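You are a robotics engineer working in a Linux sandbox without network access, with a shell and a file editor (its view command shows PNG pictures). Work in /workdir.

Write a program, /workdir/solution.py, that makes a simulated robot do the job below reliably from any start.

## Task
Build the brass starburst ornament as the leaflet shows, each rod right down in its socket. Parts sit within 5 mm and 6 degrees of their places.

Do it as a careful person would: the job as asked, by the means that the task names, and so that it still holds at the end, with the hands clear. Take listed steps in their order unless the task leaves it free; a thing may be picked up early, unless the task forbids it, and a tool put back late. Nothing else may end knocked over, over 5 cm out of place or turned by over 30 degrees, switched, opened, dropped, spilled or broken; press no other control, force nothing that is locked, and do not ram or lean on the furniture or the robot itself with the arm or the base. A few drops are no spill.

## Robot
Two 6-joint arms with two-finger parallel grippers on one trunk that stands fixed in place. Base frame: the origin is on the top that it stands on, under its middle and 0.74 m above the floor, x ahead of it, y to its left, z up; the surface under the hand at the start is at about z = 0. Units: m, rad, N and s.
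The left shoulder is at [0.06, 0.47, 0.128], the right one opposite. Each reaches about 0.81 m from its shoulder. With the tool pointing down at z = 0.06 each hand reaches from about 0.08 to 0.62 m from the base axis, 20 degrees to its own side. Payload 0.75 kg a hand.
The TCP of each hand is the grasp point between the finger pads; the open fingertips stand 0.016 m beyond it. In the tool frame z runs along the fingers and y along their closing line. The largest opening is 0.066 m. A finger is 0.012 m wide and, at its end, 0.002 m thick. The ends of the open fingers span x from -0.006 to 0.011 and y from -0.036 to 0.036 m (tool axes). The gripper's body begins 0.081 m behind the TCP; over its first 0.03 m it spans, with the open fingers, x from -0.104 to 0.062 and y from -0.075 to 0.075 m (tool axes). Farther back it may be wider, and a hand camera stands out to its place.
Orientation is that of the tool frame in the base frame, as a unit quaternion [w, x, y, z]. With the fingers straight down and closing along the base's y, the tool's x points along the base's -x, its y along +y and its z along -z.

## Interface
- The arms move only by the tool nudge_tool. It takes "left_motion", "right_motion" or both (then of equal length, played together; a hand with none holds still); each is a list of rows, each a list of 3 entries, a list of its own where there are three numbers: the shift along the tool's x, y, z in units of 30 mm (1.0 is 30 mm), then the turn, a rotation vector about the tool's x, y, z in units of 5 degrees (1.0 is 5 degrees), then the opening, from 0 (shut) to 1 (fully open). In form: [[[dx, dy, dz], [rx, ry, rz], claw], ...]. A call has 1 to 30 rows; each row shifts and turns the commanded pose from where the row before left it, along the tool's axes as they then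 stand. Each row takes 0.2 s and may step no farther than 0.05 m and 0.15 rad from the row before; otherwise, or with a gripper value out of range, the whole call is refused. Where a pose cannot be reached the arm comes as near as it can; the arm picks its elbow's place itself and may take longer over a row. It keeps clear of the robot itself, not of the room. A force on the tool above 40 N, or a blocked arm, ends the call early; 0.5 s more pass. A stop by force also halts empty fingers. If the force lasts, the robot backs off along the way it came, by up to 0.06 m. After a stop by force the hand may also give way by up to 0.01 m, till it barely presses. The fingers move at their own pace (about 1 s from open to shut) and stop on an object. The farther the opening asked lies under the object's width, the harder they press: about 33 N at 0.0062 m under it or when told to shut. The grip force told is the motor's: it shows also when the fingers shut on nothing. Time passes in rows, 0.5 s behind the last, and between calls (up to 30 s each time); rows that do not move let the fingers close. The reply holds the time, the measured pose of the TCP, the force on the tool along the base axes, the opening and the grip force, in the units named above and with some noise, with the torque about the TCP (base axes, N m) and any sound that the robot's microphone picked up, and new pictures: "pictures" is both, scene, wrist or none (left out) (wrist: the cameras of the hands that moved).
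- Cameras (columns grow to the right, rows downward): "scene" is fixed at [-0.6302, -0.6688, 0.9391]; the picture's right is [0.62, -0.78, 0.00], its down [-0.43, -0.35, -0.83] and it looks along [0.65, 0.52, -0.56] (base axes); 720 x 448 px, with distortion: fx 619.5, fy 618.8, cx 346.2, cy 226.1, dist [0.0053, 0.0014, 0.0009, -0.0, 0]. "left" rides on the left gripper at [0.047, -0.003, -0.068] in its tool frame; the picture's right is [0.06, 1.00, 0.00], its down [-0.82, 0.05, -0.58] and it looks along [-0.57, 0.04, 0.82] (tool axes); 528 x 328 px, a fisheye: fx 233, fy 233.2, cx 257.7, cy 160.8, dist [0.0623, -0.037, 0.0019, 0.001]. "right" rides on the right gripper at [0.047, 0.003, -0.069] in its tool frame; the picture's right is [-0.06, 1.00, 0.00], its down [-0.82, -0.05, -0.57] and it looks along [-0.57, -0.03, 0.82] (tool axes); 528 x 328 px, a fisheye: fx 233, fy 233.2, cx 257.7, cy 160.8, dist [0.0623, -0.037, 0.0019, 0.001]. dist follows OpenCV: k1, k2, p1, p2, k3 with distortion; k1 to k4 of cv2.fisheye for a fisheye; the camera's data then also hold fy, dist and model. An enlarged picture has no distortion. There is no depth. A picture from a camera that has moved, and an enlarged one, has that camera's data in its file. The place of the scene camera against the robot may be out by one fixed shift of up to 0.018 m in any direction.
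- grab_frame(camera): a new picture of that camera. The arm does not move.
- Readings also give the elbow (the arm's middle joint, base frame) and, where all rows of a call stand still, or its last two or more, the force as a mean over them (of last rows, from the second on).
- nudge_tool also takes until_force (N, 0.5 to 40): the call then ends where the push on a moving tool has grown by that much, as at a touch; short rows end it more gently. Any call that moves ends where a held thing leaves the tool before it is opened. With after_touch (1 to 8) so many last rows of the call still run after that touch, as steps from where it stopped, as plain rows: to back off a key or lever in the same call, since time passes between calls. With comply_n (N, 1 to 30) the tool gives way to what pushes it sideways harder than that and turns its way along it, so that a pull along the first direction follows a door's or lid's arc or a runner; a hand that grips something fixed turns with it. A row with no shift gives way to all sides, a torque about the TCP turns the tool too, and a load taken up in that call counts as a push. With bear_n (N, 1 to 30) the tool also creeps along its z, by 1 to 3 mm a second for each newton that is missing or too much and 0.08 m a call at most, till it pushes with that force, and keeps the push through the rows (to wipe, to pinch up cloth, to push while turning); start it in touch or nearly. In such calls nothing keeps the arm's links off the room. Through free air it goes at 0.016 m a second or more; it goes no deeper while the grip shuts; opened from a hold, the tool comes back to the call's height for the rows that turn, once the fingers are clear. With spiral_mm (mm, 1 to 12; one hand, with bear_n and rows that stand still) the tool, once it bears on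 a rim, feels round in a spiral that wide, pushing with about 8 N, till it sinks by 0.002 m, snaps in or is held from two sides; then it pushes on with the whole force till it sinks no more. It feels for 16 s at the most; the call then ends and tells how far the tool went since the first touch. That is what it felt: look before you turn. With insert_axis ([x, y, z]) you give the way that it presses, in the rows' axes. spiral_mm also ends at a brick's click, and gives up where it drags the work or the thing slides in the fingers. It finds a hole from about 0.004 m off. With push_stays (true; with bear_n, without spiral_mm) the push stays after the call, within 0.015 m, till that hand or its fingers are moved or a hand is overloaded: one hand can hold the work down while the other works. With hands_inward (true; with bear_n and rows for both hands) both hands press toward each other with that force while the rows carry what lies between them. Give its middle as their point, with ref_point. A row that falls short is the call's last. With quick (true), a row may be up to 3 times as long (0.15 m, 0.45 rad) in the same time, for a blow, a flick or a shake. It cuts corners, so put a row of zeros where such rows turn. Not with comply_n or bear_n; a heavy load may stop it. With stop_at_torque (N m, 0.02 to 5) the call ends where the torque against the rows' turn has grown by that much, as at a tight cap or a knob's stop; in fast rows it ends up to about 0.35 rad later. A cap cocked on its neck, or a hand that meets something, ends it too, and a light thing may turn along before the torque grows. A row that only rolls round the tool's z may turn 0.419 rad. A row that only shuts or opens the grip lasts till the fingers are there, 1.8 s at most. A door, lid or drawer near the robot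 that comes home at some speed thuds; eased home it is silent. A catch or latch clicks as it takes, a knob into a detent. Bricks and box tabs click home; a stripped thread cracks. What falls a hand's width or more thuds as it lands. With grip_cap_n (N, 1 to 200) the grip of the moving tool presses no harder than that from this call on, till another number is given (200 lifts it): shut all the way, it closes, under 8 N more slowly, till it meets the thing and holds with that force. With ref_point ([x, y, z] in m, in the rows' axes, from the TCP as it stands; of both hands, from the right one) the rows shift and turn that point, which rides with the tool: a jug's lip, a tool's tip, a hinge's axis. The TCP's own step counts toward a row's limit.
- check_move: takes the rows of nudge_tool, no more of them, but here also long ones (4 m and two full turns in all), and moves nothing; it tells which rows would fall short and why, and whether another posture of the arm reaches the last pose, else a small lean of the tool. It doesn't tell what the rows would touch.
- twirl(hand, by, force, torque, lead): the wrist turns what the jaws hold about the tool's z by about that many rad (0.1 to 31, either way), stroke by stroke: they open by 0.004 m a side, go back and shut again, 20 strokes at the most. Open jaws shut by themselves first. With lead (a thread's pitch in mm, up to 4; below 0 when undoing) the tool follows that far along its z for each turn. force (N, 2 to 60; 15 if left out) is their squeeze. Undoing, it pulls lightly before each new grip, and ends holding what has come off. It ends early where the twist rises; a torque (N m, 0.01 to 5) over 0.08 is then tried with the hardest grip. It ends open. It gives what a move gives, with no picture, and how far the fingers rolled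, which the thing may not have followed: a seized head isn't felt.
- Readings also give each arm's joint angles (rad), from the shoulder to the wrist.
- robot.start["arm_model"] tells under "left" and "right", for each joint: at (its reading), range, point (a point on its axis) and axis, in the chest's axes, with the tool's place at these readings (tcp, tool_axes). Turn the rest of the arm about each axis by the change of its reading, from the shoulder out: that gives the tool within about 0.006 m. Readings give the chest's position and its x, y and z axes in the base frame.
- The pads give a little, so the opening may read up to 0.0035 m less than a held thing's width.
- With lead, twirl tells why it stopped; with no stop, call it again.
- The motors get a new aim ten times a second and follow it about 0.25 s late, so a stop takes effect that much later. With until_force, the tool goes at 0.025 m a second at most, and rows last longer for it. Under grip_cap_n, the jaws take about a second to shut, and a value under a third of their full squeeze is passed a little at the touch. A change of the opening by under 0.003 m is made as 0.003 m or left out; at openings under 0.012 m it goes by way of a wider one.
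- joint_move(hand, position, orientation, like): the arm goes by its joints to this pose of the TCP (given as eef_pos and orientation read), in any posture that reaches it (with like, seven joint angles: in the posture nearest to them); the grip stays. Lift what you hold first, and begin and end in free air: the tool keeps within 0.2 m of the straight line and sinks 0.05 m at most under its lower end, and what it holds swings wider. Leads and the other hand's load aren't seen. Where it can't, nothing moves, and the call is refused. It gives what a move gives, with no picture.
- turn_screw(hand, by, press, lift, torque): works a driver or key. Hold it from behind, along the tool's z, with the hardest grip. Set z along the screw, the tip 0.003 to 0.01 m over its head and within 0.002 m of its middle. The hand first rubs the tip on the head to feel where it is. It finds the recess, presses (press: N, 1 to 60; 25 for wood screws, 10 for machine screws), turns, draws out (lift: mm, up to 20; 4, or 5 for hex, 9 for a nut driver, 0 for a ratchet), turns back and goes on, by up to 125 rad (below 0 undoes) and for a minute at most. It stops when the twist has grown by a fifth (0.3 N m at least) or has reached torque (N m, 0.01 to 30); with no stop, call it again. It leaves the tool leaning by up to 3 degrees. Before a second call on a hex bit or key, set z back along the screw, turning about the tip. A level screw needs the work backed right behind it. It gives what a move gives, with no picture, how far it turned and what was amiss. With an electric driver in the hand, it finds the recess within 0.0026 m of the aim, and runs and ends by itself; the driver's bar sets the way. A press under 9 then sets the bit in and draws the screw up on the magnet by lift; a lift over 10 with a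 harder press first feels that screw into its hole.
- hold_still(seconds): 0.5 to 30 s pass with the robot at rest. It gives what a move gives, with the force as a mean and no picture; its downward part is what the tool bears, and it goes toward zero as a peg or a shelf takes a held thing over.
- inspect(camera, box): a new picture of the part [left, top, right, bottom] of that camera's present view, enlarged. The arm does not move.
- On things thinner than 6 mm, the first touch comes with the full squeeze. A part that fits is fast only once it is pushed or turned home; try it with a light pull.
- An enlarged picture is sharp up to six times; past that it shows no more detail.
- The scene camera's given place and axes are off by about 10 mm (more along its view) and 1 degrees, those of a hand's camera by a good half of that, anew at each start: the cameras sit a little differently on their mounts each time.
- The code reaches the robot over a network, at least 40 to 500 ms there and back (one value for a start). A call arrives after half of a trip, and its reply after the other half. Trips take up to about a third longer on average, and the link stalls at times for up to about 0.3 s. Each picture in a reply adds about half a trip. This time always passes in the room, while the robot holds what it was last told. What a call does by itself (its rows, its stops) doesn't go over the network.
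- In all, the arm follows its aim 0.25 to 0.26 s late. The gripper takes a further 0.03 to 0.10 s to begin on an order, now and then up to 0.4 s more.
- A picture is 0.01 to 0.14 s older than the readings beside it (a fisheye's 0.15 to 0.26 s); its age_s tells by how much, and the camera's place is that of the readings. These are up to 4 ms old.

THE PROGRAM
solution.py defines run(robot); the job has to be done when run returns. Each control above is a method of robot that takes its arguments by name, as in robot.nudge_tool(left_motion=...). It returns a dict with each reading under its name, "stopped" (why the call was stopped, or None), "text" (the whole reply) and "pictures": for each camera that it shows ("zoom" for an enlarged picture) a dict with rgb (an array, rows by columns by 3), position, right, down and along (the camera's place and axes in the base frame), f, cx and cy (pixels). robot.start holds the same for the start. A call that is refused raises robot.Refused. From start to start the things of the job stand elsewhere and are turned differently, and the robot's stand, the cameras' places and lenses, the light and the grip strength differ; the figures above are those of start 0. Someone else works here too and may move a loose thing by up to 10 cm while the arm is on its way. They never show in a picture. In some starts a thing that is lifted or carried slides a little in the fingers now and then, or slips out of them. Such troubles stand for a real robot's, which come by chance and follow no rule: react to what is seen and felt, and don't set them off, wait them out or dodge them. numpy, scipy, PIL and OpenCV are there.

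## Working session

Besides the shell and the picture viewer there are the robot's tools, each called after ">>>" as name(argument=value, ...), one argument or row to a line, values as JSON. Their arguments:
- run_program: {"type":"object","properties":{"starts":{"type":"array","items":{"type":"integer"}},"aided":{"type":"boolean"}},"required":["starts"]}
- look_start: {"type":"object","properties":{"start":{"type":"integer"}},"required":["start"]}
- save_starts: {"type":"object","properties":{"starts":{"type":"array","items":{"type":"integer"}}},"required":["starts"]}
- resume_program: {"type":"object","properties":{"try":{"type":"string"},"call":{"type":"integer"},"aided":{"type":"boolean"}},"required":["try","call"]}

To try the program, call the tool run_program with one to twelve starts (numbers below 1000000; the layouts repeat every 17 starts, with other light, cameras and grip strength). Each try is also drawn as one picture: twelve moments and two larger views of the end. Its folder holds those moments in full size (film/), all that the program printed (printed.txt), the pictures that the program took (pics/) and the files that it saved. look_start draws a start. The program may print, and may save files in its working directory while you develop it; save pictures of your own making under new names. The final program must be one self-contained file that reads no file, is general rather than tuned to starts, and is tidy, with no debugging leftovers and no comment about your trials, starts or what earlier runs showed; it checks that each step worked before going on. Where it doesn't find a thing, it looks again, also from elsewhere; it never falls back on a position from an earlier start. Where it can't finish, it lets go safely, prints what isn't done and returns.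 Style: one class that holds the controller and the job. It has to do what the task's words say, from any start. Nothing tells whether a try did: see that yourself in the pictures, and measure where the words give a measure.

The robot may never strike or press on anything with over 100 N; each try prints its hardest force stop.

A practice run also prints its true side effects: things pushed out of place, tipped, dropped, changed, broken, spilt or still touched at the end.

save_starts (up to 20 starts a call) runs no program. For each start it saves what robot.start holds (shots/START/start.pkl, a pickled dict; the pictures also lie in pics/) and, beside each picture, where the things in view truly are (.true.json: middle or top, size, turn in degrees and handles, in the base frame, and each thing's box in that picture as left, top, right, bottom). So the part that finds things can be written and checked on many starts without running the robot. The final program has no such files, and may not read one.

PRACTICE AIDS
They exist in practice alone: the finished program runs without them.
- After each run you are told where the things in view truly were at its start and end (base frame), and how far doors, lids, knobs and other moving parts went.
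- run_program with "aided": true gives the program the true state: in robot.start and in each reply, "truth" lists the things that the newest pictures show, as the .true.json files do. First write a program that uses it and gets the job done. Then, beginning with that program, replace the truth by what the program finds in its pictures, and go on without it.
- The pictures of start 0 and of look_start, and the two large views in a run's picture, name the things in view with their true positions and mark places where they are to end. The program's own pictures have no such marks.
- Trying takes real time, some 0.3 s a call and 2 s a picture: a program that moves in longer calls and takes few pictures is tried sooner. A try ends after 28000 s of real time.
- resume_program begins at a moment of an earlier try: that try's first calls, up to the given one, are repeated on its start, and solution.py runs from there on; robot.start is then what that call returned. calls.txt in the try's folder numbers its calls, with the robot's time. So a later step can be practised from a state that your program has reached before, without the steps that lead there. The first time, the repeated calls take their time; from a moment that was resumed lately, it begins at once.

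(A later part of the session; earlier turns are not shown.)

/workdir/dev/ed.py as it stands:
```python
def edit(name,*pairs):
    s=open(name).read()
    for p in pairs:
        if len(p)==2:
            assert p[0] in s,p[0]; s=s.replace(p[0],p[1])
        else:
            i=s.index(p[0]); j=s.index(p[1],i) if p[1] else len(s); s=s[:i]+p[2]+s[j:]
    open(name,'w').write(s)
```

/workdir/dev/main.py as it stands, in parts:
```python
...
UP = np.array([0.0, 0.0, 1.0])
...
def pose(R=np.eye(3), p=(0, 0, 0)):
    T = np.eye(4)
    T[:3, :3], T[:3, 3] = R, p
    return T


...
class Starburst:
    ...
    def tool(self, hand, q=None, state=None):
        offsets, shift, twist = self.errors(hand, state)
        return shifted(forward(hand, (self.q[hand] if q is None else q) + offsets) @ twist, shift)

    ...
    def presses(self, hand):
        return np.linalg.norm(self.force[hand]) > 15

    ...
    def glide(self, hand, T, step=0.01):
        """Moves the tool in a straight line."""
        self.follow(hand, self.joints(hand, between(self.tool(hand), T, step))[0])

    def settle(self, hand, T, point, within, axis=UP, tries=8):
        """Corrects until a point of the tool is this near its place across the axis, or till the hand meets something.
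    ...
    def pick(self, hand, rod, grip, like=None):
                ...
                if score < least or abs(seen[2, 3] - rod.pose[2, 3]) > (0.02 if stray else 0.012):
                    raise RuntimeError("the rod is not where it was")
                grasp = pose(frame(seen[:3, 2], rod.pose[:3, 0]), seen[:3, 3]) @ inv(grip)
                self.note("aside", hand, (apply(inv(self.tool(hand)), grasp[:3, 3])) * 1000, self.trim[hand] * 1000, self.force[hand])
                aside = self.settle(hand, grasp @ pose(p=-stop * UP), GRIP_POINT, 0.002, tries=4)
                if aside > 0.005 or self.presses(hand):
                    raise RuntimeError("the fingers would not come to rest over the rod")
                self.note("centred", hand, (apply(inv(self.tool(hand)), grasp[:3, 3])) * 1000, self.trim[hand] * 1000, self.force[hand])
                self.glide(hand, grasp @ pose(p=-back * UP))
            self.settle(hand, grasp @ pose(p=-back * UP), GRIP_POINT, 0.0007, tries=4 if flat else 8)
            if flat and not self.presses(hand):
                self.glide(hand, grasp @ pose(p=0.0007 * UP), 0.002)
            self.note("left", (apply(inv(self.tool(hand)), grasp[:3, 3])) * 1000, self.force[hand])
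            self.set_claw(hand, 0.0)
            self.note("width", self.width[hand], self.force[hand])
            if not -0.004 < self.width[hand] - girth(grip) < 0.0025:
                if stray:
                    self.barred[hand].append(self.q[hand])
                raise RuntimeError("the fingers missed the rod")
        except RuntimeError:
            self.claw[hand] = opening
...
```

```bash
cd /workdir/dev; cp main.py main_034.py; python3 - <<'E'
from ed import edit
edit('main.py',("""            if flat and not self.presses(hand):
                self.glide(hand, grasp @ pose(p=0.0007 * UP), 0.002)
""","""            if self.presses(hand):
                self.trim[hand] = trim
                self.glide(hand, self.tool(hand))
            elif flat:
                self.glide(hand, grasp @ pose(p=0.0007 * UP), 0.002)
"""),("""                self.glide(hand, grasp @ pose(p=-back * UP))
            self.settle(""","""                self.glide(hand, grasp @ pose(p=-back * UP))
            trim = self.trim[hand]
            self.settle("""))
E
python3 final.py /tmp/clean.py; sed -n 1,480p /tmp/clean.py
```

```text
unused const _
1748 lines; over 120: []
"""Builds the brass starburst: the gold-tipped rod first, then the six black-tipped, then the six white-tipped ones.

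Stand, rods and fingertips are measured by fitting their outlines to the hand cameras' pictures. Each rod is
taken by its head, measured in the fingers, aimed at its socket by sight and fed down to the socket's floor.
A rod that is lost on the way is searched for and picked up again. Poses are 4 x 4 matrices; units are m and rad.
"""
import re
from collections import namedtuple
from contextlib import suppress

import cv2
import numpy as np
from scipy.optimize import linear_sum_assignment
from scipy.spatial.transform import Rotation

UP = np.array([0.0, 0.0, 1.0])

# The robot and its room. Grip points are where a rod's axis lies between the pads, in the tool frame.
SIDE = {"left": 1, "right": -1}
OTHER = {"left": "right", "right": "left"}
UPPER_ARM, ELBOW_SET, FOREARM, HAND, FULL_SPAN = 0.3059, 0.1962, 0.3, 0.1998, 0.601
JOINT_LOW = np.array([-3.0, -1.7, 0.3, -2.6, 0.25, -2.95])
JOINT_HIGH = np.array([3.0, 1.18, 3.0, 2.6, 2.16, 2.95])
FRICTION_BAND = np.array([4.4, 7.5, 7.5, 2.0, 1.6, 4.2]) * 1e-3
MOST_TRIM = np.array([12, 20, 24, 12, 12, 12]) * 1e-3
FULL_OPENING, NEAR_OPENING = 0.066, 0.032
GRIP_POINT, TIP_GRIP_POINT = np.array([0.003, 0.0, 0.004]), np.array([0.0055, 0.0, 0.01])
ROOM_LOW, ROOM_HIGH = np.array([-0.3, -0.68, 0.0]), np.array([0.68, 0.555, 1.0])

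# The stand, measured from the middle of its ball: a socket's floor is at SEAT, its rim at MOUTH.
BALL_Z, BALL_R, STEM_R = 0.105, 0.0236, 0.0069
BASE_TOP, BASE_R, BASE_FILLET = -0.0555, 0.059, 0.0015
SEAT, MOUTH, TUBE_R, LIP, BORE_R, CHAMFER = 0.024, 0.046, 0.00526, 0.0006, 0.00334, 0.00144

# The leaflet's steps in their order, with each socket's tilt and azimuth in degrees.
RINGS = {"gold": [(0, 0)], "black": [(26, 60 * k) for k in range(6)], "white": [(52, 30 + 60 * k) for k in range(6)]}
KINDS = [kind for kind, sockets in RINGS.items() for _ in sockets]

# The rods, their blocks and the leaflet.
LENGTH = {"gold": 0.15, "black": 0.125, "white": 0.1}
HEAD_R, HEAD_LENGTH, HEAD_FILLET, SHAFT_R, TIP_FILLET = 0.0073, 0.022, 0.0037, 0.0029, 0.0008
BLOCK_TOP, ROD_FOOT = 0.04, 0.008
LEAFLET_SIZE, LEAFLET_LEAN = np.array([0.42, 0.325]), np.radians(54.5)

# Slants (degrees) to hold a rod at, so that its tip shows beyond the fingertips or in the gap between the fingers.
SLANTS = {"gold": (0, 6, 12, 16, -56, -62),
          "black": (0, 6, 12, 16, 20, -56, -62),
          "white": (0, 6, 12, 18, 24, -56, -62)}
LYING_SLANTS = (-56, -62, -68, -76)
# Slants that serve only to move a rod from an awkward place.
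ODD_SLANTS = (-175, -160, -140, -118, -104, -90, -76, -62, 0, 25, 45, 66, 78, 90, 104, 118)

# The tip's height over a socket while aiming, limits on the cost of a way, and how often to try again.
HOVER = 0.01
AWKWARD, TOO_TIGHT, HOPELESS = 25, 60, 150
SETBACKS, SEARCHES = 20, 3

# A rod waiting to be set. It rests in the "left" or "right" block, in a "socket" or on the "table";
# shown is its length in sight, and share how much of its outline was seen.
Rod = namedtuple("Rod", "kind pose shown rest share", defaults=[1])
Sight = namedtuple("Sight", "view camera outline streaks")


# Geometry

def unit(v):
    v = np.asarray(v, float)
    return v / (np.linalg.norm(v, axis=-1, keepdims=True) + 1e-12)


def turn(v):
    return Rotation.from_rotvec(np.array(v, float)).as_matrix()


def turn_of(R):
    return Rotation.from_matrix(np.array(R[:3, :3])).as_rotvec()


def spin(axis, angle):
    """Rotations about the x, y or z axis (0, 1, 2)."""
    angle = np.asarray(angle, float)
    i, j = (axis + 1) % 3, (axis + 2) % 3
    R = np.zeros(angle.shape + (3, 3))
    R[..., axis, axis] = 1
    R[..., i, i] = R[..., j, j] = np.cos(angle)
    R[..., j, i], R[..., i, j] = np.sin(angle), -np.sin(angle)
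    return R


def pose(R=np.eye(3), p=(0, 0, 0)):
    T = np.eye(4)
    T[:3, :3], T[:3, 3] = R, p
    return T


def inv(T):
    return pose(T[:3, :3].T, -T[:3, :3].T @ T[:3, 3])


def apply(T, X):
    return np.asarray(X) @ T[:3, :3].T + T[:3, 3]


def shifted(T, offset):
    T = T.copy()
    T[..., :3, 3] += offset
    return T


def between(A, B, step=0.01):
    """Poses on the straight way from A to B, B included."""
    w = turn_of(inv(A) @ B)
    n = int(np.ceil(max(np.linalg.norm(B[:3, 3] - A[:3, 3]) / step, np.linalg.norm(w) / (4 * step), 1)))
    return np.array([pose(A[:3, :3] @ turn(w * t), A[:3, 3] * (1 - t) + B[:3, 3] * t) for t in np.arange(1, n + 1) / n])


def frame(z, x_hint=(0.83, 0.55, 0.1)):
    """A rotation whose z axis is the given one."""
    z = unit(z)
    x = unit(np.asarray(x_hint, float) - z * np.dot(x_hint, z))
    return np.c_[x, np.cross(z, x), z]


def ring(axis, n):
    """n unit vectors spread evenly round an axis."""
    w = (np.arange(n) + 0.5) * 2 * np.pi / n
    return np.c_[np.cos(w), np.sin(w)] @ frame(axis)[:, :2].T


def cylinder(origin, axis, length, radius):
    return np.r_[origin, axis, length, radius][None]


def capsule(a, b, radius):
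    return np.r_[a, b, radius][None]


def moved_solids(T, solids):
    return np.c_[apply(T, solids[:, :3]), solids[:, 3:6] @ T[:3, :3].T, solids[:, 6:]]


def ray_hits(X, eye, cylinders):
    """For each point and cylinder (origin, axis, length, radius): does it stand between point and eye?"""
    A, U, length, radius = cylinders[:, :3], cylinders[:, 3:6], cylinders[:, 6], cylinders[:, 7]
    V = eye - X
    pa, va = X @ U.T - (A * U).sum(1), V @ U.T
    va = np.where(abs(va) < 1e-12, 1e-12, va)
    a = (V * V).sum(1)[:, None] - va ** 2 + 1e-15
    b = (X * V).sum(1)[:, None] - V @ A.T - pa * va
    c = (X * X).sum(1)[:, None] - 2 * X @ A.T + (A * A).sum(1) - pa ** 2 - radius ** 2
    root = np.sqrt(np.maximum(b * b - a * c, 0))
    s0, s1 = -pa / va, (length - pa) / va
    enter = np.maximum(np.maximum((-b - root) / a, np.minimum(s0, s1)), 0)
    leave = np.minimum(np.minimum((-b + root) / a, np.maximum(s0, s1)), 1)
    return enter < leave


def gaps(centres, radii, capsules):
    """Smallest gap between each sphere and the capsules."""
    if centres.size * len(capsules) > 3e6 and len(capsules) > 1:
        return np.minimum(*[gaps(centres, radii, part) for part in np.array_split(capsules, 2)])
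    A, D = capsules[:, :3], capsules[:, 3:6] - capsules[:, :3]
    square = (D * D).sum(1) + 1e-12
    along = centres @ D.T - (A * D).sum(1)
    t = np.clip(along / square, 0, 1)
    apart = (centres * centres).sum(-1)[..., None] - 2 * centres @ A.T + (A * A).sum(1) - 2 * t * along + t * t * square
    return (np.sqrt(np.maximum(apart, 0)) - capsules[:, 6]).min(-1) - radii


def box_gaps(centres, radii, place, half):
    """Gap between each sphere and a box."""
    out = abs(apply(inv(place), centres)) - half
    return np.linalg.norm(np.maximum(out, 0), axis=-1) + np.minimum(out.max(-1), 0) - radii


def peaks(score, spacing, count):
    """Where a map's highest local tops above 0 lie."""
    top = (score >= cv2.dilate(score, np.ones((spacing, spacing), np.uint8))) & (score > 0)
    return np.argwhere(top)[np.argsort(-score[top])][:count]


def steep(excess):
    """A cost that is 1 where a margin is just kept, and grows quickly beyond."""
    return np.exp(np.minimum(excess / 0.005, 20))


# The arms

def shoulder(hand):
    return np.array([0.06, 0.47 * SIDE[hand], 0.128])


def chain(hand, q):
    """Elbow, wrist and tool pose for joint angles q (or for an array of them)."""
    q, s = np.asarray(q, float), -SIDE[hand]
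    waist = spin(2, s * q[..., 0])
    elbow = shoulder(hand) + UPPER_ARM * (waist @ spin(1, q[..., 1] + ELBOW_SET))[..., 2]
    fore = waist @ spin(1, q[..., 1] + q[..., 2])
    wrist = elbow + FOREARM * fore[..., 2]
    T = np.zeros(q.shape[:-1] + (4, 4))
    T[..., :3, :3] = fore @ spin(2, s * q[..., 3]) @ spin(1, q[..., 4]) @ spin(2, s * q[..., 5])
    T[..., :3, 3], T[..., 3, 3] = wrist + HAND * T[..., :3, 2], 1
    return elbow, wrist, T


def forward(hand, q):
    return chain(hand, q)[2]


def backward(hand, T):
    """Joint angles (elbow up, wrist not flipped) for tool poses, and the wrist's distance from the shoulder."""
    s = -SIDE[hand]
    w = T[..., :3, 3] - HAND * T[..., :3, 2] - shoulder(hand)
    span = np.linalg.norm(w, axis=-1)
    bend = np.arccos(np.clip((span ** 2 - UPPER_ARM ** 2 - FOREARM ** 2) / (2 * UPPER_ARM * FOREARM), -1, 1))
    heading = np.arctan2(w[..., 1], w[..., 0])
    upper = np.arccos(w[..., 2] / span) - np.arctan2(FOREARM * np.sin(bend), UPPER_ARM + FOREARM * np.cos(bend))
    R = np.swapaxes(spin(2, heading) @ spin(1, upper + bend), -1, -2) @ T[..., :3, :3]
    return np.stack([s * heading, upper - ELBOW_SET, bend + ELBOW_SET, s * np.arctan2(R[..., 1, 2], R[..., 0, 2]),
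                     np.arccos(np.clip(R[..., 2, 2], -1, 1)), s * np.arctan2(R[..., 2, 1], -R[..., 2, 0])], -1), span


# The robot's mast, the arms' feet and the boxes behind them, as capsules.
TRUNK = np.vstack([capsule([0, 0, 0], [0, 0, 0.06], 0.052), capsule([0.005, 0, 0.08], [-0.18, 0, 0.59], 0.024),
                   capsule([-0.16, 0, 0.66], [-0.08, 0, 0.68], 0.09)]
                  + [capsule(shoulder(hand) - 0.1 * UP, shoulder(hand), 0.1) for hand in SIDE]
                  + [capsule([-0.2, y, 0.04], [0, y, 0.04], 0.06) for y in (-0.5, -0.44, 0.44, 0.5)])

# The gripper's body and one finger as spheres (centre in the tool frame, radius).
BODY = np.array([[x, y, -0.101, 0.022] for x in (-0.025, 0.01, 0.043) for y in (-0.056, -0.028, 0, 0.028, 0.056)]
                + [[x, y, z, 0.024] for x in (-0.055, -0.088) for y in (-0.012, 0.012) for z in (-0.104, -0.135)]
                + [[0.047, 0, -0.072, 0.016], [0, 0, -0.135, 0.04], [0, 0, -0.17, 0.04], [0, 0, -0.205, 0.045]])
FINGER = np.array([[0.004, 0.002, 0.011, 0.007], [0.003, 0.004, 0.0, 0.01], [0.003, 0.007, -0.015, 0.014],
                   [0.003, 0.012, -0.035, 0.019], [0.003, 0.018, -0.058, 0.025]])


def hand_spheres(width):
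    return np.vstack([BODY] + [(FINGER + [0, width / 2, 0, 0]) * [1, s, 1, 1] for s in (1, -1)])


def finger_corners(side, width):
    """In the tool frame: along the inner lower edge to the tip, across it, and back along the outer upper edge."""
    return np.array([[-0.0099, 0.0028, -0.0142], [0.0007, -0.0001, 0.0158], [0.0106, -0.0001, 0.016],
                     [0.0106, 0.0015, 0.016], [0.0155, 0.0129, -0.009]]) * [1, side, 1] + [0, side * width / 2, 0]


# The stand and the rods

AXES = np.array([spin(2, np.radians(azimuth)) @ spin(1, np.radians(tilt)) @ UP
                 for sockets in RINGS.values() for tilt, azimuth in sockets])
STAND_SOLID = np.vstack([cylinder(np.zeros(3), a, MOUTH, TUBE_R) for a in AXES]
                        + [cylinder(UP * BASE_TOP, UP, -BASE_TOP, STEM_R),
                           cylinder(-UP * BALL_Z, UP, BALL_Z + BASE_TOP - BASE_FILLET, BASE_R - 0.0005)])


def rod_solid(T, kind, pad=0.0):
    """A rod's frame lies on its head's end, with z running to its tip."""
    return np.r_[cylinder(T[:3, 3] - pad * T[:3, 2], T[:3, 2], HEAD_LENGTH + 2 * pad, HEAD_R + pad),
                 cylinder(T[:3, 3], T[:3, 2], LENGTH[kind] + pad, SHAFT_R + pad)]


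def rod_capsules(T, kind):
    return np.r_[capsule(apply(T, UP * 0.005), apply(T, UP * (HEAD_LENGTH - 0.005)), HEAD_R + 0.0005),
                 capsule(T[:3, 3], apply(T, UP * LENGTH[kind]), SHAFT_R)]


def rod_spheres(T, kind):
    stations = np.r_[0.006, 0.016, np.linspace(0.026, LENGTH[kind] - SHAFT_R, 13)]
    return np.c_[apply(T, np.outer(stations, UP)), np.where(stations < HEAD_LENGTH, HEAD_R, SHAFT_R) + 0.0005]


def seated(socket):
    """A rod's pose in the stand when it is right down in this socket."""
    return pose(frame(-AXES[socket]), AXES[socket] * (SEAT + LENGTH[KINDS[socket]]))


def standing(kind, x, y):
    """A rod's pose when it stands in a block."""
    return pose(frame(-UP), [x, y, ROD_FOOT + LENGTH[kind]])


def lying(kind, middle, heading):
    """A rod's pose when it lies flat on the table, its x axis pointing down."""
    R = spin(2, heading) @ spin(1, np.pi / 2 + (HEAD_R - SHAFT_R) / LENGTH[kind])
    return pose(R, np.r_[middle[:2] - R[:2, 2] * LENGTH[kind] / 2, HEAD_R])


# Grips: a grip is a rod's pose in the tool frame

ROLLS = np.array([pose(spin(2, a)) for a in np.arange(24) * np.pi / 12])


def grip_of(slant, point=GRIP_POINT, station=HEAD_LENGTH / 2):
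    """A rod's pose in the tool when it is held so far from its head's end, slanting so far to the camera's side."""
    R = spin(1, np.radians(slant))
    return pose(R, point - R[:, 2] * station)


def slant_of(grip):
    """How far a held rod slants to the camera's side of the tool's axis."""
    return np.arctan2(grip[0, 2], grip[2, 2])


def station_of(grip):
    """How far from its head's end the fingers take the rod."""
    return apply(inv(grip), TIP_GRIP_POINT)[2]


def swung(grip, angles, station=HEAD_LENGTH / 2):
    """A rod's poses in the tool after it has swung between the pads, about a point so far from its head's end."""
    pivot = apply(grip, UP * station)
    T = np.tile(pose(p=pivot), np.shape(angles) + (1, 1))
    T[..., :3, :3] = spin(1, angles)
    return T @ pose(p=-pivot) @ pose(frame(grip[:3, 2], np.cross([0, 1, 0], grip[:3, 2])), grip[:3, 3])


def girth(grip):
    """The rod's thickness where the fingers take it."""
    return 2 * (HEAD_R if station_of(grip) < HEAD_LENGTH + 0.004 else SHAFT_R)


def is_flat(rod):
    return rod.rest == "table" and abs(rod.pose[2, 2]) < 0.6


def opening_for(rod, grip):
    return girth(grip) + (0.008 if is_flat(rod) else 0.012) if rod.rest == "table" else NEAR_OPENING


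def lift_of(rod, T):
    """The first move with a rod that has been taken at this pose."""
    if rod.rest != "table" or T[2, 2] < -0.96:
        return -0.05 * T[:3, 2]
    return UP * (0.05 if is_flat(rod) else 0.012)


def hands_for(rod):
    return [hand for hand in SIDE if rod.pose[1, 3] * SIDE[hand] > -0.2]


# Outlines

def edge(X, along, out, sign=0.0):
    """Outline points as rows: place, tangent, outward normal, and +1 where the outside is brighter."""
    return np.c_[X, np.broadcast_to(along, X.shape), np.broadcast_to(out, X.shape), np.full(len(X), sign)]


def moved_edges(T, E):
    return np.c_[apply(T, E[:, :3]), E[:, 3:6] @ T[:3, :3].T, E[:, 6:9] @ T[:3, :3].T, E[:, 9:]]


def side_outline(eye, origin, axis, radius, stations):
    """The two sides of a cylinder as the eye sees them."""
    e = eye - origin - axis * np.dot(eye - origin, axis)
    k = min(radius / (np.linalg.norm(e) + 1e-9), 1)
    normals = [unit(e) * k + s * np.cross(axis, unit(e)) * np.sqrt(1 - k * k) for s in (1, -1)]
    return np.vstack([edge(origin + np.outer(stations, axis) + radius * n, axis, n) for n in normals])


def end_outline(eye, centre, axis, radius, fillet, n):
    """The rounded rim at a cylinder's end as the eye sees it."""
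    u = ring(axis, n)
    core = centre - axis * fillet + u * (radius - fillet)
    across, ahead = ((eye - core) * u).sum(1), (eye - core) @ axis
    out = unit(u * abs(ahead)[:, None] + np.outer(abs(across), axis))
    return edge(core + fillet * out, np.cross(axis, u), out)[across * ahead < 0]


def stand_outline(eye, filled, others):
    """The stand's visible edges in its own frame (origin in the ball); the last column numbers the sockets."""
    parts = []
    for i, axis in enumerate(AXES):
        u = ring(axis, 20)
        bore = edge(axis * (MOUTH - CHAMFER) + BORE_R * u, np.cross(axis, u), u, 1)
        ray = unit(eye - bore[:, :3])
        slope = np.maximum(ray @ axis, 0.01)[:, None]
        open_to_eye = np.linalg.norm(BORE_R * u + (ray / slope - axis) * CHAMFER, axis=1) < TUBE_R - LIP - 0.0001
        E = np.vstack([bore[open_to_eye & (i not in filled)], end_outline(eye, axis * MOUTH, axis, TUBE_R, LIP, 28),
                       side_outline(eye, np.zeros(3), axis, TUBE_R, np.linspace(BALL_R + 0.003, MOUTH - 0.002, 9))])
        parts.append(np.c_[E, np.full(len(E), i)])
    u, k = ring(eye, 80), BALL_R / np.linalg.norm(eye)
    out = unit(eye) * k + u * np.sqrt(1 - k * k)
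    E = np.vstack([edge(BALL_R * out, np.cross(unit(eye), u), out),
                   end_outline(eye, UP * BASE_TOP, UP, BASE_R, BASE_FILLET, 200),
                   side_outline(eye, np.zeros(3), UP, BASE_R, np.linspace(0.004 - BALL_Z, BASE_TOP - 0.004, 12)),
                   side_outline(eye, np.zeros(3), UP, STEM_R, np.linspace(-0.047, -0.026, 8))])
    E = np.vstack(parts + [np.c_[E, np.full(len(E), -1)]])
    X = E[:, :3] + 0.0002 * E[:, 6:9]
    hit = ray_hits(X, eye, np.vstack([STAND_SOLID, *others]))
    own = np.flatnonzero(E[:, 10] >= 0)
    hit[own, E[own, 10].astype(int)] = False
    ahead = (X * unit(eye - X)).sum(1)
    return E[~hit.any(1) & ~((ahead < 0) & ((X * X).sum(1) - ahead ** 2 < BALL_R ** 2))]


def rod_outline(eye, shown, others=()):
    """A rod's visible edges in its own frame, over the length that is shown."""
    o = np.zeros(3)
    head = np.vstack([end_outline(eye, o, -UP, HEAD_R, HEAD_FILLET, 64),
                      end_outline(eye, UP * HEAD_LENGTH, UP, HEAD_R, HEAD_FILLET, 64),
                      side_outline(eye, o, UP, HEAD_R, np.linspace(HEAD_FILLET, HEAD_LENGTH - HEAD_FILLET, 12))])
    shaft = np.vstack([side_outline(eye, o, UP, SHAFT_R, np.arange(HEAD_LENGTH + 0.001, shown - 0.001, 0.002)),
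                       end_outline(eye, UP * shown, UP, SHAFT_R, TIP_FILLET, 40)])
    solid = np.r_[cylinder(UP * 0.001, UP, HEAD_LENGTH - 0.002, HEAD_R), cylinder(o, UP, shown, SHAFT_R)]
    E = np.vstack([head[~ray_hits(head[:, :3], eye, solid[1:])[:, 0]],
                   shaft[~ray_hits(shaft[:, :3], eye, solid[:1])[:, 0]]])
    return E[~ray_hits(E[:, :3], eye, np.vstack(others)).any(1)] if len(others) else E


def leaflet_outline():
    w, h = LEAFLET_SIZE
    corners = np.array([[-w / 2, 0, 0], [w / 2, 0, 0], [w / 2, h, 0], [-w / 2, h, 0]])
    return np.vstack([edge(a + np.outer(np.linspace(0.04, 0.96, 14), b - a), unit(b - a), np.cross(unit(b - a), UP))
                      for a, b in zip(corners, np.roll(corners, -1, 0))])


def finger_outline(width):
    parts = []
    for s in (1, -1):
        c = finger_corners(s, width)
        for a, b, out, n in zip(c, c[1:], ([-1, -s, 0], [0, -s, 0.3], [1, 0, 1], [1, s, 1]), (18, 16, 4, 24)):
            parts.append(edge(a + np.outer(np.linspace(0.1, 0.9, n), b - a), unit(b - a), unit(out), 1))
    return np.vstack(parts)


def behind_fingers(eye, X, width, pad=0.001):
    """Which points (tool frame) the fingers hide from the eye, taking them as a screen through their outline."""
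    flat = lambda P: np.c_[-(P - eye)[:, 0], (P - eye)[:, 1]] / np.maximum((P - eye)[:, 2:], 1e-3)
    p, hidden = flat(X), np.zeros(len(X), bool)
    for s in (1, -1):
        c = flat(finger_corners(s, width) + [pad, -s * pad, 0])
        inside = np.ones(len(X), bool)
        for a, b in zip(c, c[1:]):
            inside &= s * ((b - a)[0] * (p - a)[:, 1] - (b - a)[1] * (p - a)[:, 0]) <= 0
        hidden |= inside
    return hidden & (X[:, 2] > 0.012)


# Matching outlines to pictures

def view_of(picture, blur=0.8):
    """A picture's lens with its log colours, gradients and glare."""
    rgb = cv2.GaussianBlur(np.asarray(picture["rgb"], np.float32), (0, 0), blur)
    glare = np.float32(rgb.min(2) > 238)
    rgb = rgb * (110 / max(float(np.mean(rgb)), 30)) + 15
    root = 2 * np.sqrt(rgb)
    view = {k: picture.get(k) for k in ("f", "cx", "cy", "dist", "model")}
    view.update(fy=picture.get("fy", picture["f"]), size=np.array(rgb.shape[1::-1]), log=np.log(rgb), glare=glare,
                gx=cv2.Sobel(root, -1, 1, 0) / 8, gy=cv2.Sobel(root, -1, 0, 1) / 8)
    return view


def project(view, Y):
    """Pixels of points given in the camera's frame."""
    Y = np.asarray(Y)
    if view.get("model") == "fisheye":
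        r = np.hypot(Y[..., 0], Y[..., 1]) + 1e-12
        t = np.arctan2(r, Y[..., 2])
        scale = t * np.polyval(np.r_[view["dist"][::-1], 1], np.minimum(t, 1.3) ** 2) / r
    else:
        scale = 1 / np.maximum(Y[..., 2], 1e-3)
    return Y[..., :2] * scale[..., None] * [view["f"], view["fy"]] + [view["cx"], view["cy"]]


def in_view(view, px, margin=3):
    return ((px > margin) & (px < view["size"] - 1 - margin)).all(-1)


def sample(image, px):
    if not np.size(px):
        return np.zeros(np.shape(px)[:-1] + image.shape[2:])
    return cv2.remap(image, np.asarray(px, np.float32), None, cv2.INTER_LINEAR, borderMode=cv2.BORDER_REPLICATE)


def trace(view, T, E):
    """Pixels and outward picture normals of outline points, for the thing's pose T in the camera."""
    Y = apply(T, E[:, :3])
    px = project(view, Y)
    t = unit(project(view, Y + 1e-4 * E[:, 3:6] @ T[:3, :3].T) - px)
```

```bash
sed -n 480,900p /tmp/clean.py
```

```text
    t = unit(project(view, Y + 1e-4 * E[:, 3:6] @ T[:3, :3].T) - px)
    n = np.c_[t[:, 1], -t[:, 0]]
    out = project(view, Y + 1e-4 * E[:, 6:9] @ T[:3, :3].T) - px
    return Y, px, n * np.where((out * n).sum(1) < 0, -1, 1)[:, None]


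def contrast(view, px, n, sign, offsets):
    """Edge strength along the normals of outline points."""
    q = px[:, None] + offsets[None, :, None] * n[:, None]
    g = sample(view["gx"], q) * n[:, None, :1] + sample(view["gy"], q) * n[:, None, 1:]
    light = g.mean(2)
    hue = np.linalg.norm(g - light[..., None], axis=2)
    return np.where(sign[:, None] > 0, np.maximum(light, 0) * 1.5, np.hypot(light, 2 * hue))


def measure(view, T, E, sigma):
    """How far the nearest edge lies from each outline point, and how much to trust it."""
    Y, px, n = trace(view, T, E)
    s = np.linspace(-2.5 * sigma, 2.5 * sigma, int(max(21, 7 * sigma)))
    e = contrast(view, px, n, E[:, 9], s)
    w = (e / (1 + e / 1.5)) ** 3 * np.exp(-0.5 * (s / sigma) ** 2) + 1e-9
    w /= w.sum(1, keepdims=True)
    shift = w @ s
    spread = w @ s ** 2 - shift ** 2
    weight = np.minimum((w * e).sum(1) / 0.35, 1) ** 2 / (1 + 2 * spread / sigma ** 2) * in_view(view, px)
    return Y, px, n, shift, weight


def doubt(angle, place):
    """The information matrix of a pose known to so many degrees and metres."""
    return np.diag(1 / np.r_[np.radians(angle) * np.ones(3), place * np.ones(3)] ** 2)


def fit(view, outline, T, prior, information, sigmas):
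    """Pulls the pose T (thing in camera) onto the picture's edges; gives it with its information matrix."""
    H = information
    for sigma in sigmas:
        E = outline(T)
        if len(E) < 10:
            break
        Y, px, n, shift, weight = measure(view, T, E, sigma)
        g = np.stack([((project(view, Y + 1e-5 * a) - px) * n).sum(1) / 1e-5 for a in np.eye(3)], 1)
        J = np.c_[np.cross(Y - T[:3, 3], g), g]
        off = np.r_[turn_of(T[:3, :3] @ prior[:3, :3].T), T[:3, 3] - prior[:3, 3]]
        step = np.zeros(6)
        for _ in range(3):
            w = weight / (1 + ((shift - J @ step) / (0.6 * sigma)) ** 2) / sigma ** 2
            H = J.T @ (J * w[:, None]) + information
            step = np.linalg.solve(H, 1.25 * J.T @ (w * shift) - information @ off)
        T = pose(turn(step[:3]) @ T[:3, :3], T[:3, 3] + step[3:])
    return T, H


def evidence(view, T, E):
    """For each outline point: has the picture an edge right there, and could it show one?"""
    _, px, n = trace(view, T, E)
    s = np.arange(-5, 5.1, 0.5)
    e = contrast(view, px, n, E[:, 9], s)
    near, far = e[:, abs(s) <= 1].max(1), e[:, abs(s) >= 2.5].mean(1)
    peak = abs(s[abs(s) <= 2.5][e[:, abs(s) <= 2.5].argmax(1)]) <= 1
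    found = peak & (near > 0.1) & (near > 1.3 * far)
    blinded = sample(view["glare"], np.stack([px - 2 * n, px + 2 * n], 1)).min(1) > 0.5
    return found, in_view(view, px) & (found | ~blinded)


def support(view, T, E, least=1):
    """The share of the outline that the picture bears out, counted over at least so many points."""
    found, fair = evidence(view, T, E)
    return (found & fair).sum() / max(fair.sum(), least)


def hunt(view, outline, guesses, reach, keep):
    """Slides each guess's outline over the picture by up to reach pixels; gives the poses that match best."""
    if "maps" not in view:
        view["maps"] = []
        for a in np.arange(8) * np.pi / 4:
            g = view["gx"] * np.float32(np.cos(a)) + view["gy"] * np.float32(np.sin(a))
            light = g.mean(2)
            for e in (np.hypot(light, 2 * np.linalg.norm(g - light[..., None], axis=2)), np.maximum(light, 0) * 2):
                e = cv2.resize(e / (e + 0.6), None, fx=1 / 3, fy=1 / 3, interpolation=cv2.INTER_AREA)
                view["maps"].append(cv2.GaussianBlur(e, (0, 0), 0.8) - cv2.GaussianBlur(e, (0, 0), 4) * 0.8)
    r = int(reach / 3) + 1
    maps = np.pad(np.array(view["maps"]), ((0, 0), (2 * r, 2 * r), (2 * r, 2 * r)))
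    found = []
    for T in guesses:
        E = outline(T)
        _, px, n = trace(view, T, E)
        use = in_view(view, px, 4 - 3 * r)
        layer = 2 * (np.round(np.arctan2(n[:, 1], n[:, 0]) / (np.pi / 4)).astype(int) % 8) + (E[:, 9] > 0)
        score = np.zeros((2 * r + 1, 2 * r + 1), np.float32)
        for (x, y), k in zip(np.round((px[use] - 1) / 3).astype(int) + r, layer[use]):
            score += maps[k, y:y + 2 * r + 1, x:x + 2 * r + 1]
        dy, dx = np.unravel_index(score.argmax(), score.shape)
        moved = T.copy()
        depth = np.mean(apply(T, E[:, :3])[:, 2]) if len(E) else 0
        moved[:2, 3] += np.array([dx - r, dy - r]) * 3 * depth / view["f"]
        found.append((float(score.max()) / np.sqrt(max(len(E), 1)), moved))
    return [T for _, T in sorted(found, key=lambda f: -f[0])[:keep]]


def sweep(view, camera, E, xs, ys):
    """For each shift (x, y) of an outline over the table, how well the picture's edges match it."""
    shifts = np.stack([*np.meshgrid(xs, ys, indexing="ij"), np.zeros((len(xs), len(ys)))], -1) @ camera[:3, :3]
    total = np.zeros(shifts.shape[:2], np.float32)
    for point, tangent in zip(apply(inv(camera), E[:, :3]), E[:, 3:6] @ camera[:3, :3]):
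        px = project(view, point + shifts)
        t = np.float32(unit(project(view, point + shifts + 1e-4 * tangent) - px))
        gx, gy = sample(view["gx"], px), sample(view["gy"], px)
        across = np.linalg.norm(gx * t[..., 1:] - gy * t[..., :1], axis=2)
        along = np.linalg.norm(gx * t[..., :1] + gy * t[..., 1:], axis=2)
        total += (across - along) / (across + along + 0.6) * in_view(view, px)
    return total / len(E)


def likely_tips(view, mount, grip, kind):
    """Scans along a held rod's image for cross edges that end a smooth stretch: how clear each is, and its grip."""
    eye, w = mount[:3, 3], np.linspace(-0.9, 0.9, 21)
    sight = apply(grip, UP * HEAD_LENGTH / 2) - eye
    end_on = np.arctan2(sight[0], sight[2]) - slant_of(grip)
    side = -np.sign(end_on)
    grips = swung(grip, end_on + side * np.radians(np.arange(0, 85, 0.05)))
    arc = np.stack([side * SHAFT_R * np.cos(w), SHAFT_R * np.sin(w), np.full(21, LENGTH[kind] - 0.0003), np.ones(21)])
    X = np.swapaxes(grips @ arc, 1, 2)[..., :3]
    px = project(view, apply(inv(mount), X))
    d = np.float32(unit(np.gradient(px, axis=0)))
    g = (sample(view["gx"], px) * d[..., :1] + sample(view["gy"], px) * d[..., 1:]).mean(1)
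    light = g.mean(1)
    bare = in_view(view, px).all(1) & ~ray_hits(X[:, 10], eye, rod_solid(grip, kind, 0.0002)[:1])[:, 0]
    strength = np.hypot(light, 2 * np.linalg.norm(g - light[:, None], axis=1)) * bare
    behind = np.lib.stride_tricks.sliding_window_view(strength[:-21], 120).max(1)
    clearness = strength[140:] * bare[100:-40] / (behind + 0.05)
    return [(clearness[i], grips[140 + i]) for i, _ in peaks(np.float32(clearness[:, None] - 1), 21, 4)]


def top_view(view, camera, xs, ys, height):
    """The picture's log colours laid out on a level grid at this height, and where the grid is in view."""
    X = np.stack([*np.meshgrid(xs, ys, indexing="ij"), np.full((len(xs), len(ys)), height)], -1)
    Y = apply(inv(camera), X)
    px = project(view, Y)
    return sample(view["log"], px), in_view(view, px) & (Y[..., 2] > 0.5 * np.linalg.norm(Y, axis=-1))


# Finding a stray rod

def streaks(view, camera, place, solids, boxes):
    """Thin yellow streaks round a place, where these things hide nothing: the eye, middle and direction of each."""
    steps, eye, height = np.arange(-0.14, 0.14, 0.001), camera[:3, 3], place[2] + 0.005
    colours, valid = top_view(view, camera, place[0] + steps, place[1] + steps, height)
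    yellow = cv2.GaussianBlur(colours[..., 1] - colours[..., 2], (0, 0), 1)
    ridge = cv2.morphologyEx(yellow, cv2.MORPH_TOPHAT, cv2.getStructuringElement(cv2.MORPH_ELLIPSE, (17, 17)))
    X = np.stack([*np.meshgrid(place[0] + steps, place[1] + steps, indexing="ij"), np.full(valid.shape, height)], -1)
    ground = eye + (X - eye) * eye[2] / (eye[2] - height)
    valid &= np.array([~ray_hits(row, eye, solids).any(1) for row in ground])
    for box in boxes:
        valid &= box_gaps(ground, 0, *box) > -0.008
    ridge = np.float32(0.3 * np.tanh(ridge / 0.3) * valid * (X[..., 0] < 0.6))
    directions, t, scores = spin(2, np.radians(np.arange(0, 180, 1.5)))[..., 0], np.arange(-32, 33), []
    for direction in directions:
        line = np.zeros((65, 65), np.float32)
        np.add.at(line, tuple(np.round(32 + np.outer(direction[:2], t)).astype(int)), 1 / 65)
        scores.append(cv2.filter2D(ridge, -1, line, borderType=cv2.BORDER_CONSTANT))
    strength, best = np.max(scores, 0), np.argmax(scores, 0)
    return [(eye, X[i, j], directions[best[i, j]]) for i, j in peaks(strength - 0.085, 81, 3)]


def crossings(first, second, length):
    """The poses that a rod can have if it makes these two streaks, seen from different places."""
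    normals = [unit(np.cross(middle - eye, direction)) for eye, middle, direction in (first, second)]
    axis, eye, ray = np.cross(*normals), first[0], first[1] - first[0]
    if np.linalg.norm(axis) < 0.2:
        return []
    point = eye + ray * (normals[1] @ (second[0] - eye)) / (normals[1] @ ray)
    poses = [pose(frame(sense * axis), point - sense * unit(axis) * station)
             for sense in (1, -1) for station in np.arange(0.01, length, 0.004)]
    return [T for T in poses if -0.02 < apply(T, np.outer([0, length], UP))[:, 2].min() < 0.2]


def fit_jointly(sights, T):
    """Pulls a pose (base frame) onto the edges in several pictures at once."""
    for sigmas in ((6, 4), (3, 2), (1.5, 1.5)):
        spread = np.linalg.inv(doubt(4, 0.008))
        for sight in sights:
            back, B = inv(sight.camera), np.kron(np.eye(2), sight.camera[:3, :3])
            seen, H = fit(sight.view, sight.outline, back @ T, back @ T, B.T @ np.linalg.inv(spread) @ B, sigmas)
            T, spread = sight.camera @ seen, B @ np.linalg.inv(H) @ B.T + np.linalg.inv(doubt(0.8, 0.002))
    return T


def likeness(sight, T):
    """How well one picture bears out a rod at about this pose (base frame), its head counting most."""
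    T = inv(sight.camera) @ T
    T, _ = fit(sight.view, sight.outline, T, T, doubt(0.8, 0.003), (5, 4, 3, 2, 1.5, 1.5))
    E = sight.outline(T)
    head = E[:, 2] <= HEAD_LENGTH
    return 0.6 * support(sight.view, T, E[head], 60) + 0.4 * support(sight.view, T, E[~head], 60)


def triangulate(sights, length, known):
    """The rod that the newest picture and an earlier one agree on best: the second best likeness, and its pose."""
    new = sights[-1]
    guesses = [inv(new.camera) @ T for streak in new.streaks for sight in sights[:-1] for other in sight.streaks
               for T in crossings(streak, other, length)]
    guesses = [T for T in guesses if T[2, 3] > 0.03]
    starts = [new.camera @ T for T in hunt(new.view, new.outline, guesses, 6, 10)]
    fits = [fit_jointly(sights[::-1], T) for T in starts + known]
    rated = [(sorted(likeness(sight, T) for sight in sights)[-2], T) for T in fits]
    return max(rated, key=lambda f: f[0], default=(0, None))


class Starburst:
    """Drives both arms and builds the ornament. A step that does not work out raises RuntimeError."""

    def __init__(self, robot):
        self.robot = robot
        self.q, self.width, self.force = {}, {}, {}
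        self.read(robot.start)
        self.command = {hand: forward(hand, self.q[hand]) for hand in SIDE}
        self.trim = {hand: np.zeros(6) for hand in SIDE}
        self.barred = {hand: [] for hand in SIDE}
        self.claw = {hand: FULL_OPENING for hand in SIDE}
        self.lens = {hand: view_of(robot.start["pictures"][hand]) for hand in SIDE}
        self.given_mount = {hand: inv(self.command[hand]) @ self.place_of(robot.start["pictures"][hand])
                            for hand in SIDE}
        self.prepared, self.reviewed, self.filled = False, True, set()
        self.held = {hand: None for hand in SIDE}
        self.working, self.target = "left", 0
        self.fallen, self.unfound, self.vain_searches = None, 0, 0
        self.random = np.random.default_rng(0)
        self.forget()

    def forget(self):
        """Drops all that has been measured."""
        self.mount = dict(self.given_mount)
        # Per arm: joint offsets, base shift and camera twist; then the stand's x, y and turn.
        spread = np.r_[0.025, 0.025, 0.025, 0.04, 0.04, 0.04, [0.002] * 3, [0.007] * 3]
        self.state = np.zeros(27)
        self.covariance = np.diag(np.r_[spread, spread, 1, 1, 1] ** 2)
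        self.stand_known, self.stand_moved = False, False
        self.boxes, self.sites, self.stock = {}, {hand: [] for hand in SIDE}, []

    # Readings and the model of the arms

    def read(self, reply):
        for hand in SIDE:
            q = np.delete(np.asarray(reply[hand + "_joint angles"], float), 2)
            place = forward(hand, q)[:3, 3]
            J = (forward(hand, q + 1e-5 * np.eye(6))[:, :3, 3] - place).T / 1e-5
            self.q[hand] = q + J.T @ np.linalg.solve(J @ J.T + 0.05 * np.eye(3), reply[hand + "_eef_pos"] - place)
            self.width[hand] = reply[hand + "_grip_width"]
            self.force[hand] = np.array(reply[hand + "_force"])
        return reply

    @staticmethod
    def place_of(picture):
        axes = Rotation.from_matrix(np.c_[picture["right"], picture["down"], picture["along"]])
        return pose(axes.as_matrix(), picture["position"])

    def errors(self, hand, state=None):
        x = (self.state if state is None else state)[:24].reshape(2, 12)[list(SIDE).index(hand)]
        return x[:6], x[6:9], pose(turn(x[9:]))

    def tool(self, hand, q=None, state=None):
        offsets, shift, twist = self.errors(hand, state)
        return shifted(forward(hand, (self.q[hand] if q is None else q) + offsets) @ twist, shift)

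    def joints(self, hand, T):
        """Readings that put the tool at these poses, and how much reach is to spare (below 0: out of reach)."""
        offsets, shift, twist = self.errors(hand)
        q, span = backward(hand, shifted(T, -shift) @ inv(twist))
        q = q - offsets
        slack = np.minimum(q - JOINT_LOW, JOINT_HIGH - q).min(-1)
        return q, np.minimum(FULL_SPAN - span, 0.1 * slack)

    def camera(self, hand, state=None):
        return self.tool(hand, state=state) @ self.mount[hand]

    def stand(self, state=None):
        x, y, yaw = (self.state if state is None else state)[24:]
        return pose(spin(2, yaw), [x, y, BALL_Z])

    def doubt_stand(self):
        """Makes the next sight alone decide where the stand is."""
        self.covariance[24:], self.covariance[:, 24:] = 0, 0
        self.covariance[24:, 24:] = np.diag([0.05, 0.05, 0.3]) ** 2

    def learn(self, hand, seen, information):
        """Refines the arm's errors and the stand's place from one sight of the stand (an iterated Kalman step)."""
        def miss(state):
            T = inv(self.camera(hand, state)) @ self.stand(state)
            return np.r_[turn_of(seen[:3, :3] @ T[:3, :3].T), seen[:3, 3] - T[:3, 3]]

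        noise = 4 * np.linalg.inv(information) + np.linalg.inv(doubt(0.3, 0.0007))
        x = self.state
        for i in range(3):
            r = miss(x)
            J = np.array([(r - miss(x + 1e-6 * e)) / 1e-6 for e in np.eye(len(x))]).T
            # What the arm's errors cannot account for is taken as a move of the stand.
            if not i and r @ np.linalg.solve(J @ self.covariance @ J.T + noise, r) > 40:
                self.doubt_stand()
            gain = self.covariance @ J.T @ np.linalg.inv(J @ self.covariance @ J.T + noise)
            x = self.state + gain @ (r + J @ (x - self.state))
        self.state = x
        self.covariance = self.covariance - gain @ J @ self.covariance
        self.covariance = (self.covariance + self.covariance.T) / 2

    # Moving

    def play(self, hand, poses):
        """Sends the commanded poses as rows. A posture that is out of reach or blocked is avoided from then on."""
        rows, ends, last = [], [], self.command[hand]
        for goal in poses:
            for T in between(last, goal, 0.033):
                step = inv(last) @ T
                rows.append([(step[:3, 3] / 0.03).tolist(), (np.degrees(turn_of(step)) / 5).tolist(),
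                             self.claw[hand] / FULL_OPENING])
                ends.append(T)
                last = T
        for i in range(0, len(rows), 30):
            motion = {hand + "_motion": rows[i:i + 30]}
            short = re.search(r"fall short: row (\d+)", self.robot.check_move(**motion)["text"])
            if short:
                self.barred[hand].append(backward(hand, ends[i + int(short[1]) - 1])[0])
                raise RuntimeError("the arm cannot go that way")
            reply = self.read(self.robot.nudge_tool(**motion))
            if reply["stopped"]:
                self.command[hand] = self.halted(hand)
                if "left the tool" not in reply["stopped"]:
                    self.barred[hand].append(self.q[hand])
                raise RuntimeError(reply["stopped"])
            self.command[hand] = ends[min(i + 30, len(rows)) - 1]
            if self.has_lost(hand):
                raise RuntimeError("the rod slipped out of the fingers")

    def anchor(self, hand, T):
        """Commands a pose outright: rows are only steps, and their sum can drift from what the robot has."""
        x, y, z, w = Rotation.from_matrix(T[:3, :3]).as_quat()
        reply = self.read(self.robot.joint_move(hand=hand, position=T[:3, 3].tolist(), orientation=[w, x, y, z],
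                                                like=np.insert(backward(hand, T)[0], 2, 0).tolist()))
        self.command[hand] = self.halted(hand) if reply["stopped"] else T

    def halted(self, hand):
        """The commanded pose after a stop."""
        return forward(hand, self.q[hand] + self.sag(hand, self.q[hand]))

    def has_lost(self, hand):
        return self.held[hand] is not None and self.width[hand] < 0.002

    def presses(self, hand):
        return np.linalg.norm(self.force[hand]) > 15

    @staticmethod
    def sag(hand, q):
        _, wrist, T = chain(hand, q)
        lever = np.linalg.norm((wrist + 0.08 * T[..., :3, 2] - shoulder(hand))[..., :2], axis=-1)
        return np.array([0, 0.0, -0.009, 0, -0.0015, 0]) + np.multiply.outer(lever, [0, -0.04, 0, 0, 0, 0])

    def follow(self, hand, path, rest=0):
        """Runs through joint readings, leading each joint by its sag and its friction."""
        path = np.atleast_2d(path)
        steps = np.diff(np.vstack([self.q[hand], path]), axis=0)
        lead, aims = np.zeros(6), []
        for q, step in zip(path, steps):
            lead = np.clip(lead + step / 0.002, -1, 1)
            aims.append(q + self.sag(hand, q) + self.trim[hand] + lead * FRICTION_BAND)
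        self.play(hand, forward(hand, np.array(aims + aims[-1:] * rest)))

    def glide(self, hand, T, step=0.01):
        """Moves the tool in a straight line."""
        self.follow(hand, self.joints(hand, between(self.tool(hand), T, step))[0])

    def settle(self, hand, T, point, within, axis=UP, tries=8):
        """Corrects until a point of the tool is this near its place across the axis, or till the hand meets something.

        Gives how far aside the point is left.
        """
        for i in range(tries + 1):
            now = self.tool(hand)
            off = apply(T, point) - apply(now, point)
            along = off @ T[:3, :3] @ axis
            across = np.sqrt(max(off @ off - along ** 2, 0))
            there = across < within and abs(along) < 3 * within and np.linalg.norm(turn_of(inv(now) @ T)) < 0.012
            if there or i == tries or self.presses(hand):
                return across
            goal = self.joints(hand, T)[0]
            self.follow(hand, goal)
            self.trim[hand] = np.clip(self.trim[hand] + 0.5 * (goal - self.q[hand]), -MOST_TRIM, MOST_TRIM)

    def set_claw(self, hand, width):
        self.claw[hand] = width
        self.play(hand, [self.command[hand]] * 3)

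    # Keeping clear

    def obstacles(self, hand, ignore=None, arms=True):
        parts = [TRUNK]
        if arms:
            elbow, wrist, T = chain(OTHER[hand], self.q[OTHER[hand]])
            parts += [capsule(elbow, wrist, 0.05), capsule(wrist, apply(T, -0.06 * UP), 0.06)]
            parts += [capsule(apply(T, p), apply(T, -0.11 * UP), 0.045)
                      for p in ([0, 0.06, -0.08], [0, -0.06, -0.08], [-0.08, 0, -0.12], [0, 0, -0.02])]
        if self.stand_known:
            S = self.stand()
            parts += [capsule(S[:3, 3], apply(S, a * (MOUTH - TUBE_R)), TUBE_R + 0.001) for a in AXES]
            parts += [capsule(S[:3, 3], S[:3, 3] - 0.05 * UP, BALL_R)]
            parts += [capsule(apply(S, 0.036 * u - 0.08 * UP), apply(S, -0.036 * u - 0.08 * UP), 0.03)
                      for u in ring(UP, 12)[:6]]
            parts += [rod_capsules(S @ seated(i), KINDS[i]) for i in self.filled]
        parts += [rod_capsules(rod.pose, rod.kind) for rod in self.stock if rod is not ignore]
        return np.vstack(parts)

    def clearance(self, hand, q, spheres, obstacles, low=False):
        """Smallest gap to the surroundings for each posture; when low, the fingers may come down to the table."""
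        offsets, shift, _ = self.errors(hand)
        elbow, wrist, _ = chain(hand, q + offsets)
        T = self.tool(hand, q)
        t = np.linspace(0, 0.85, 6)[:, None]
        centres = np.concatenate([spheres[:, :3] @ np.swapaxes(T[..., :3, :3], -1, -2) + T[..., None, :3, 3],
                                  elbow[..., None, :] * (1 - t) + wrist[..., None, :] * t + shift], -2)
        radii = np.r_[spheres[:, 3], [0.04] * 6]
        gap = np.minimum(centres - ROOM_LOW, ROOM_HIGH - centres).min(-1) - radii
        gap[..., :len(spheres)] += 0.03 * (low & (spheres[:, 2] > -0.06))
```

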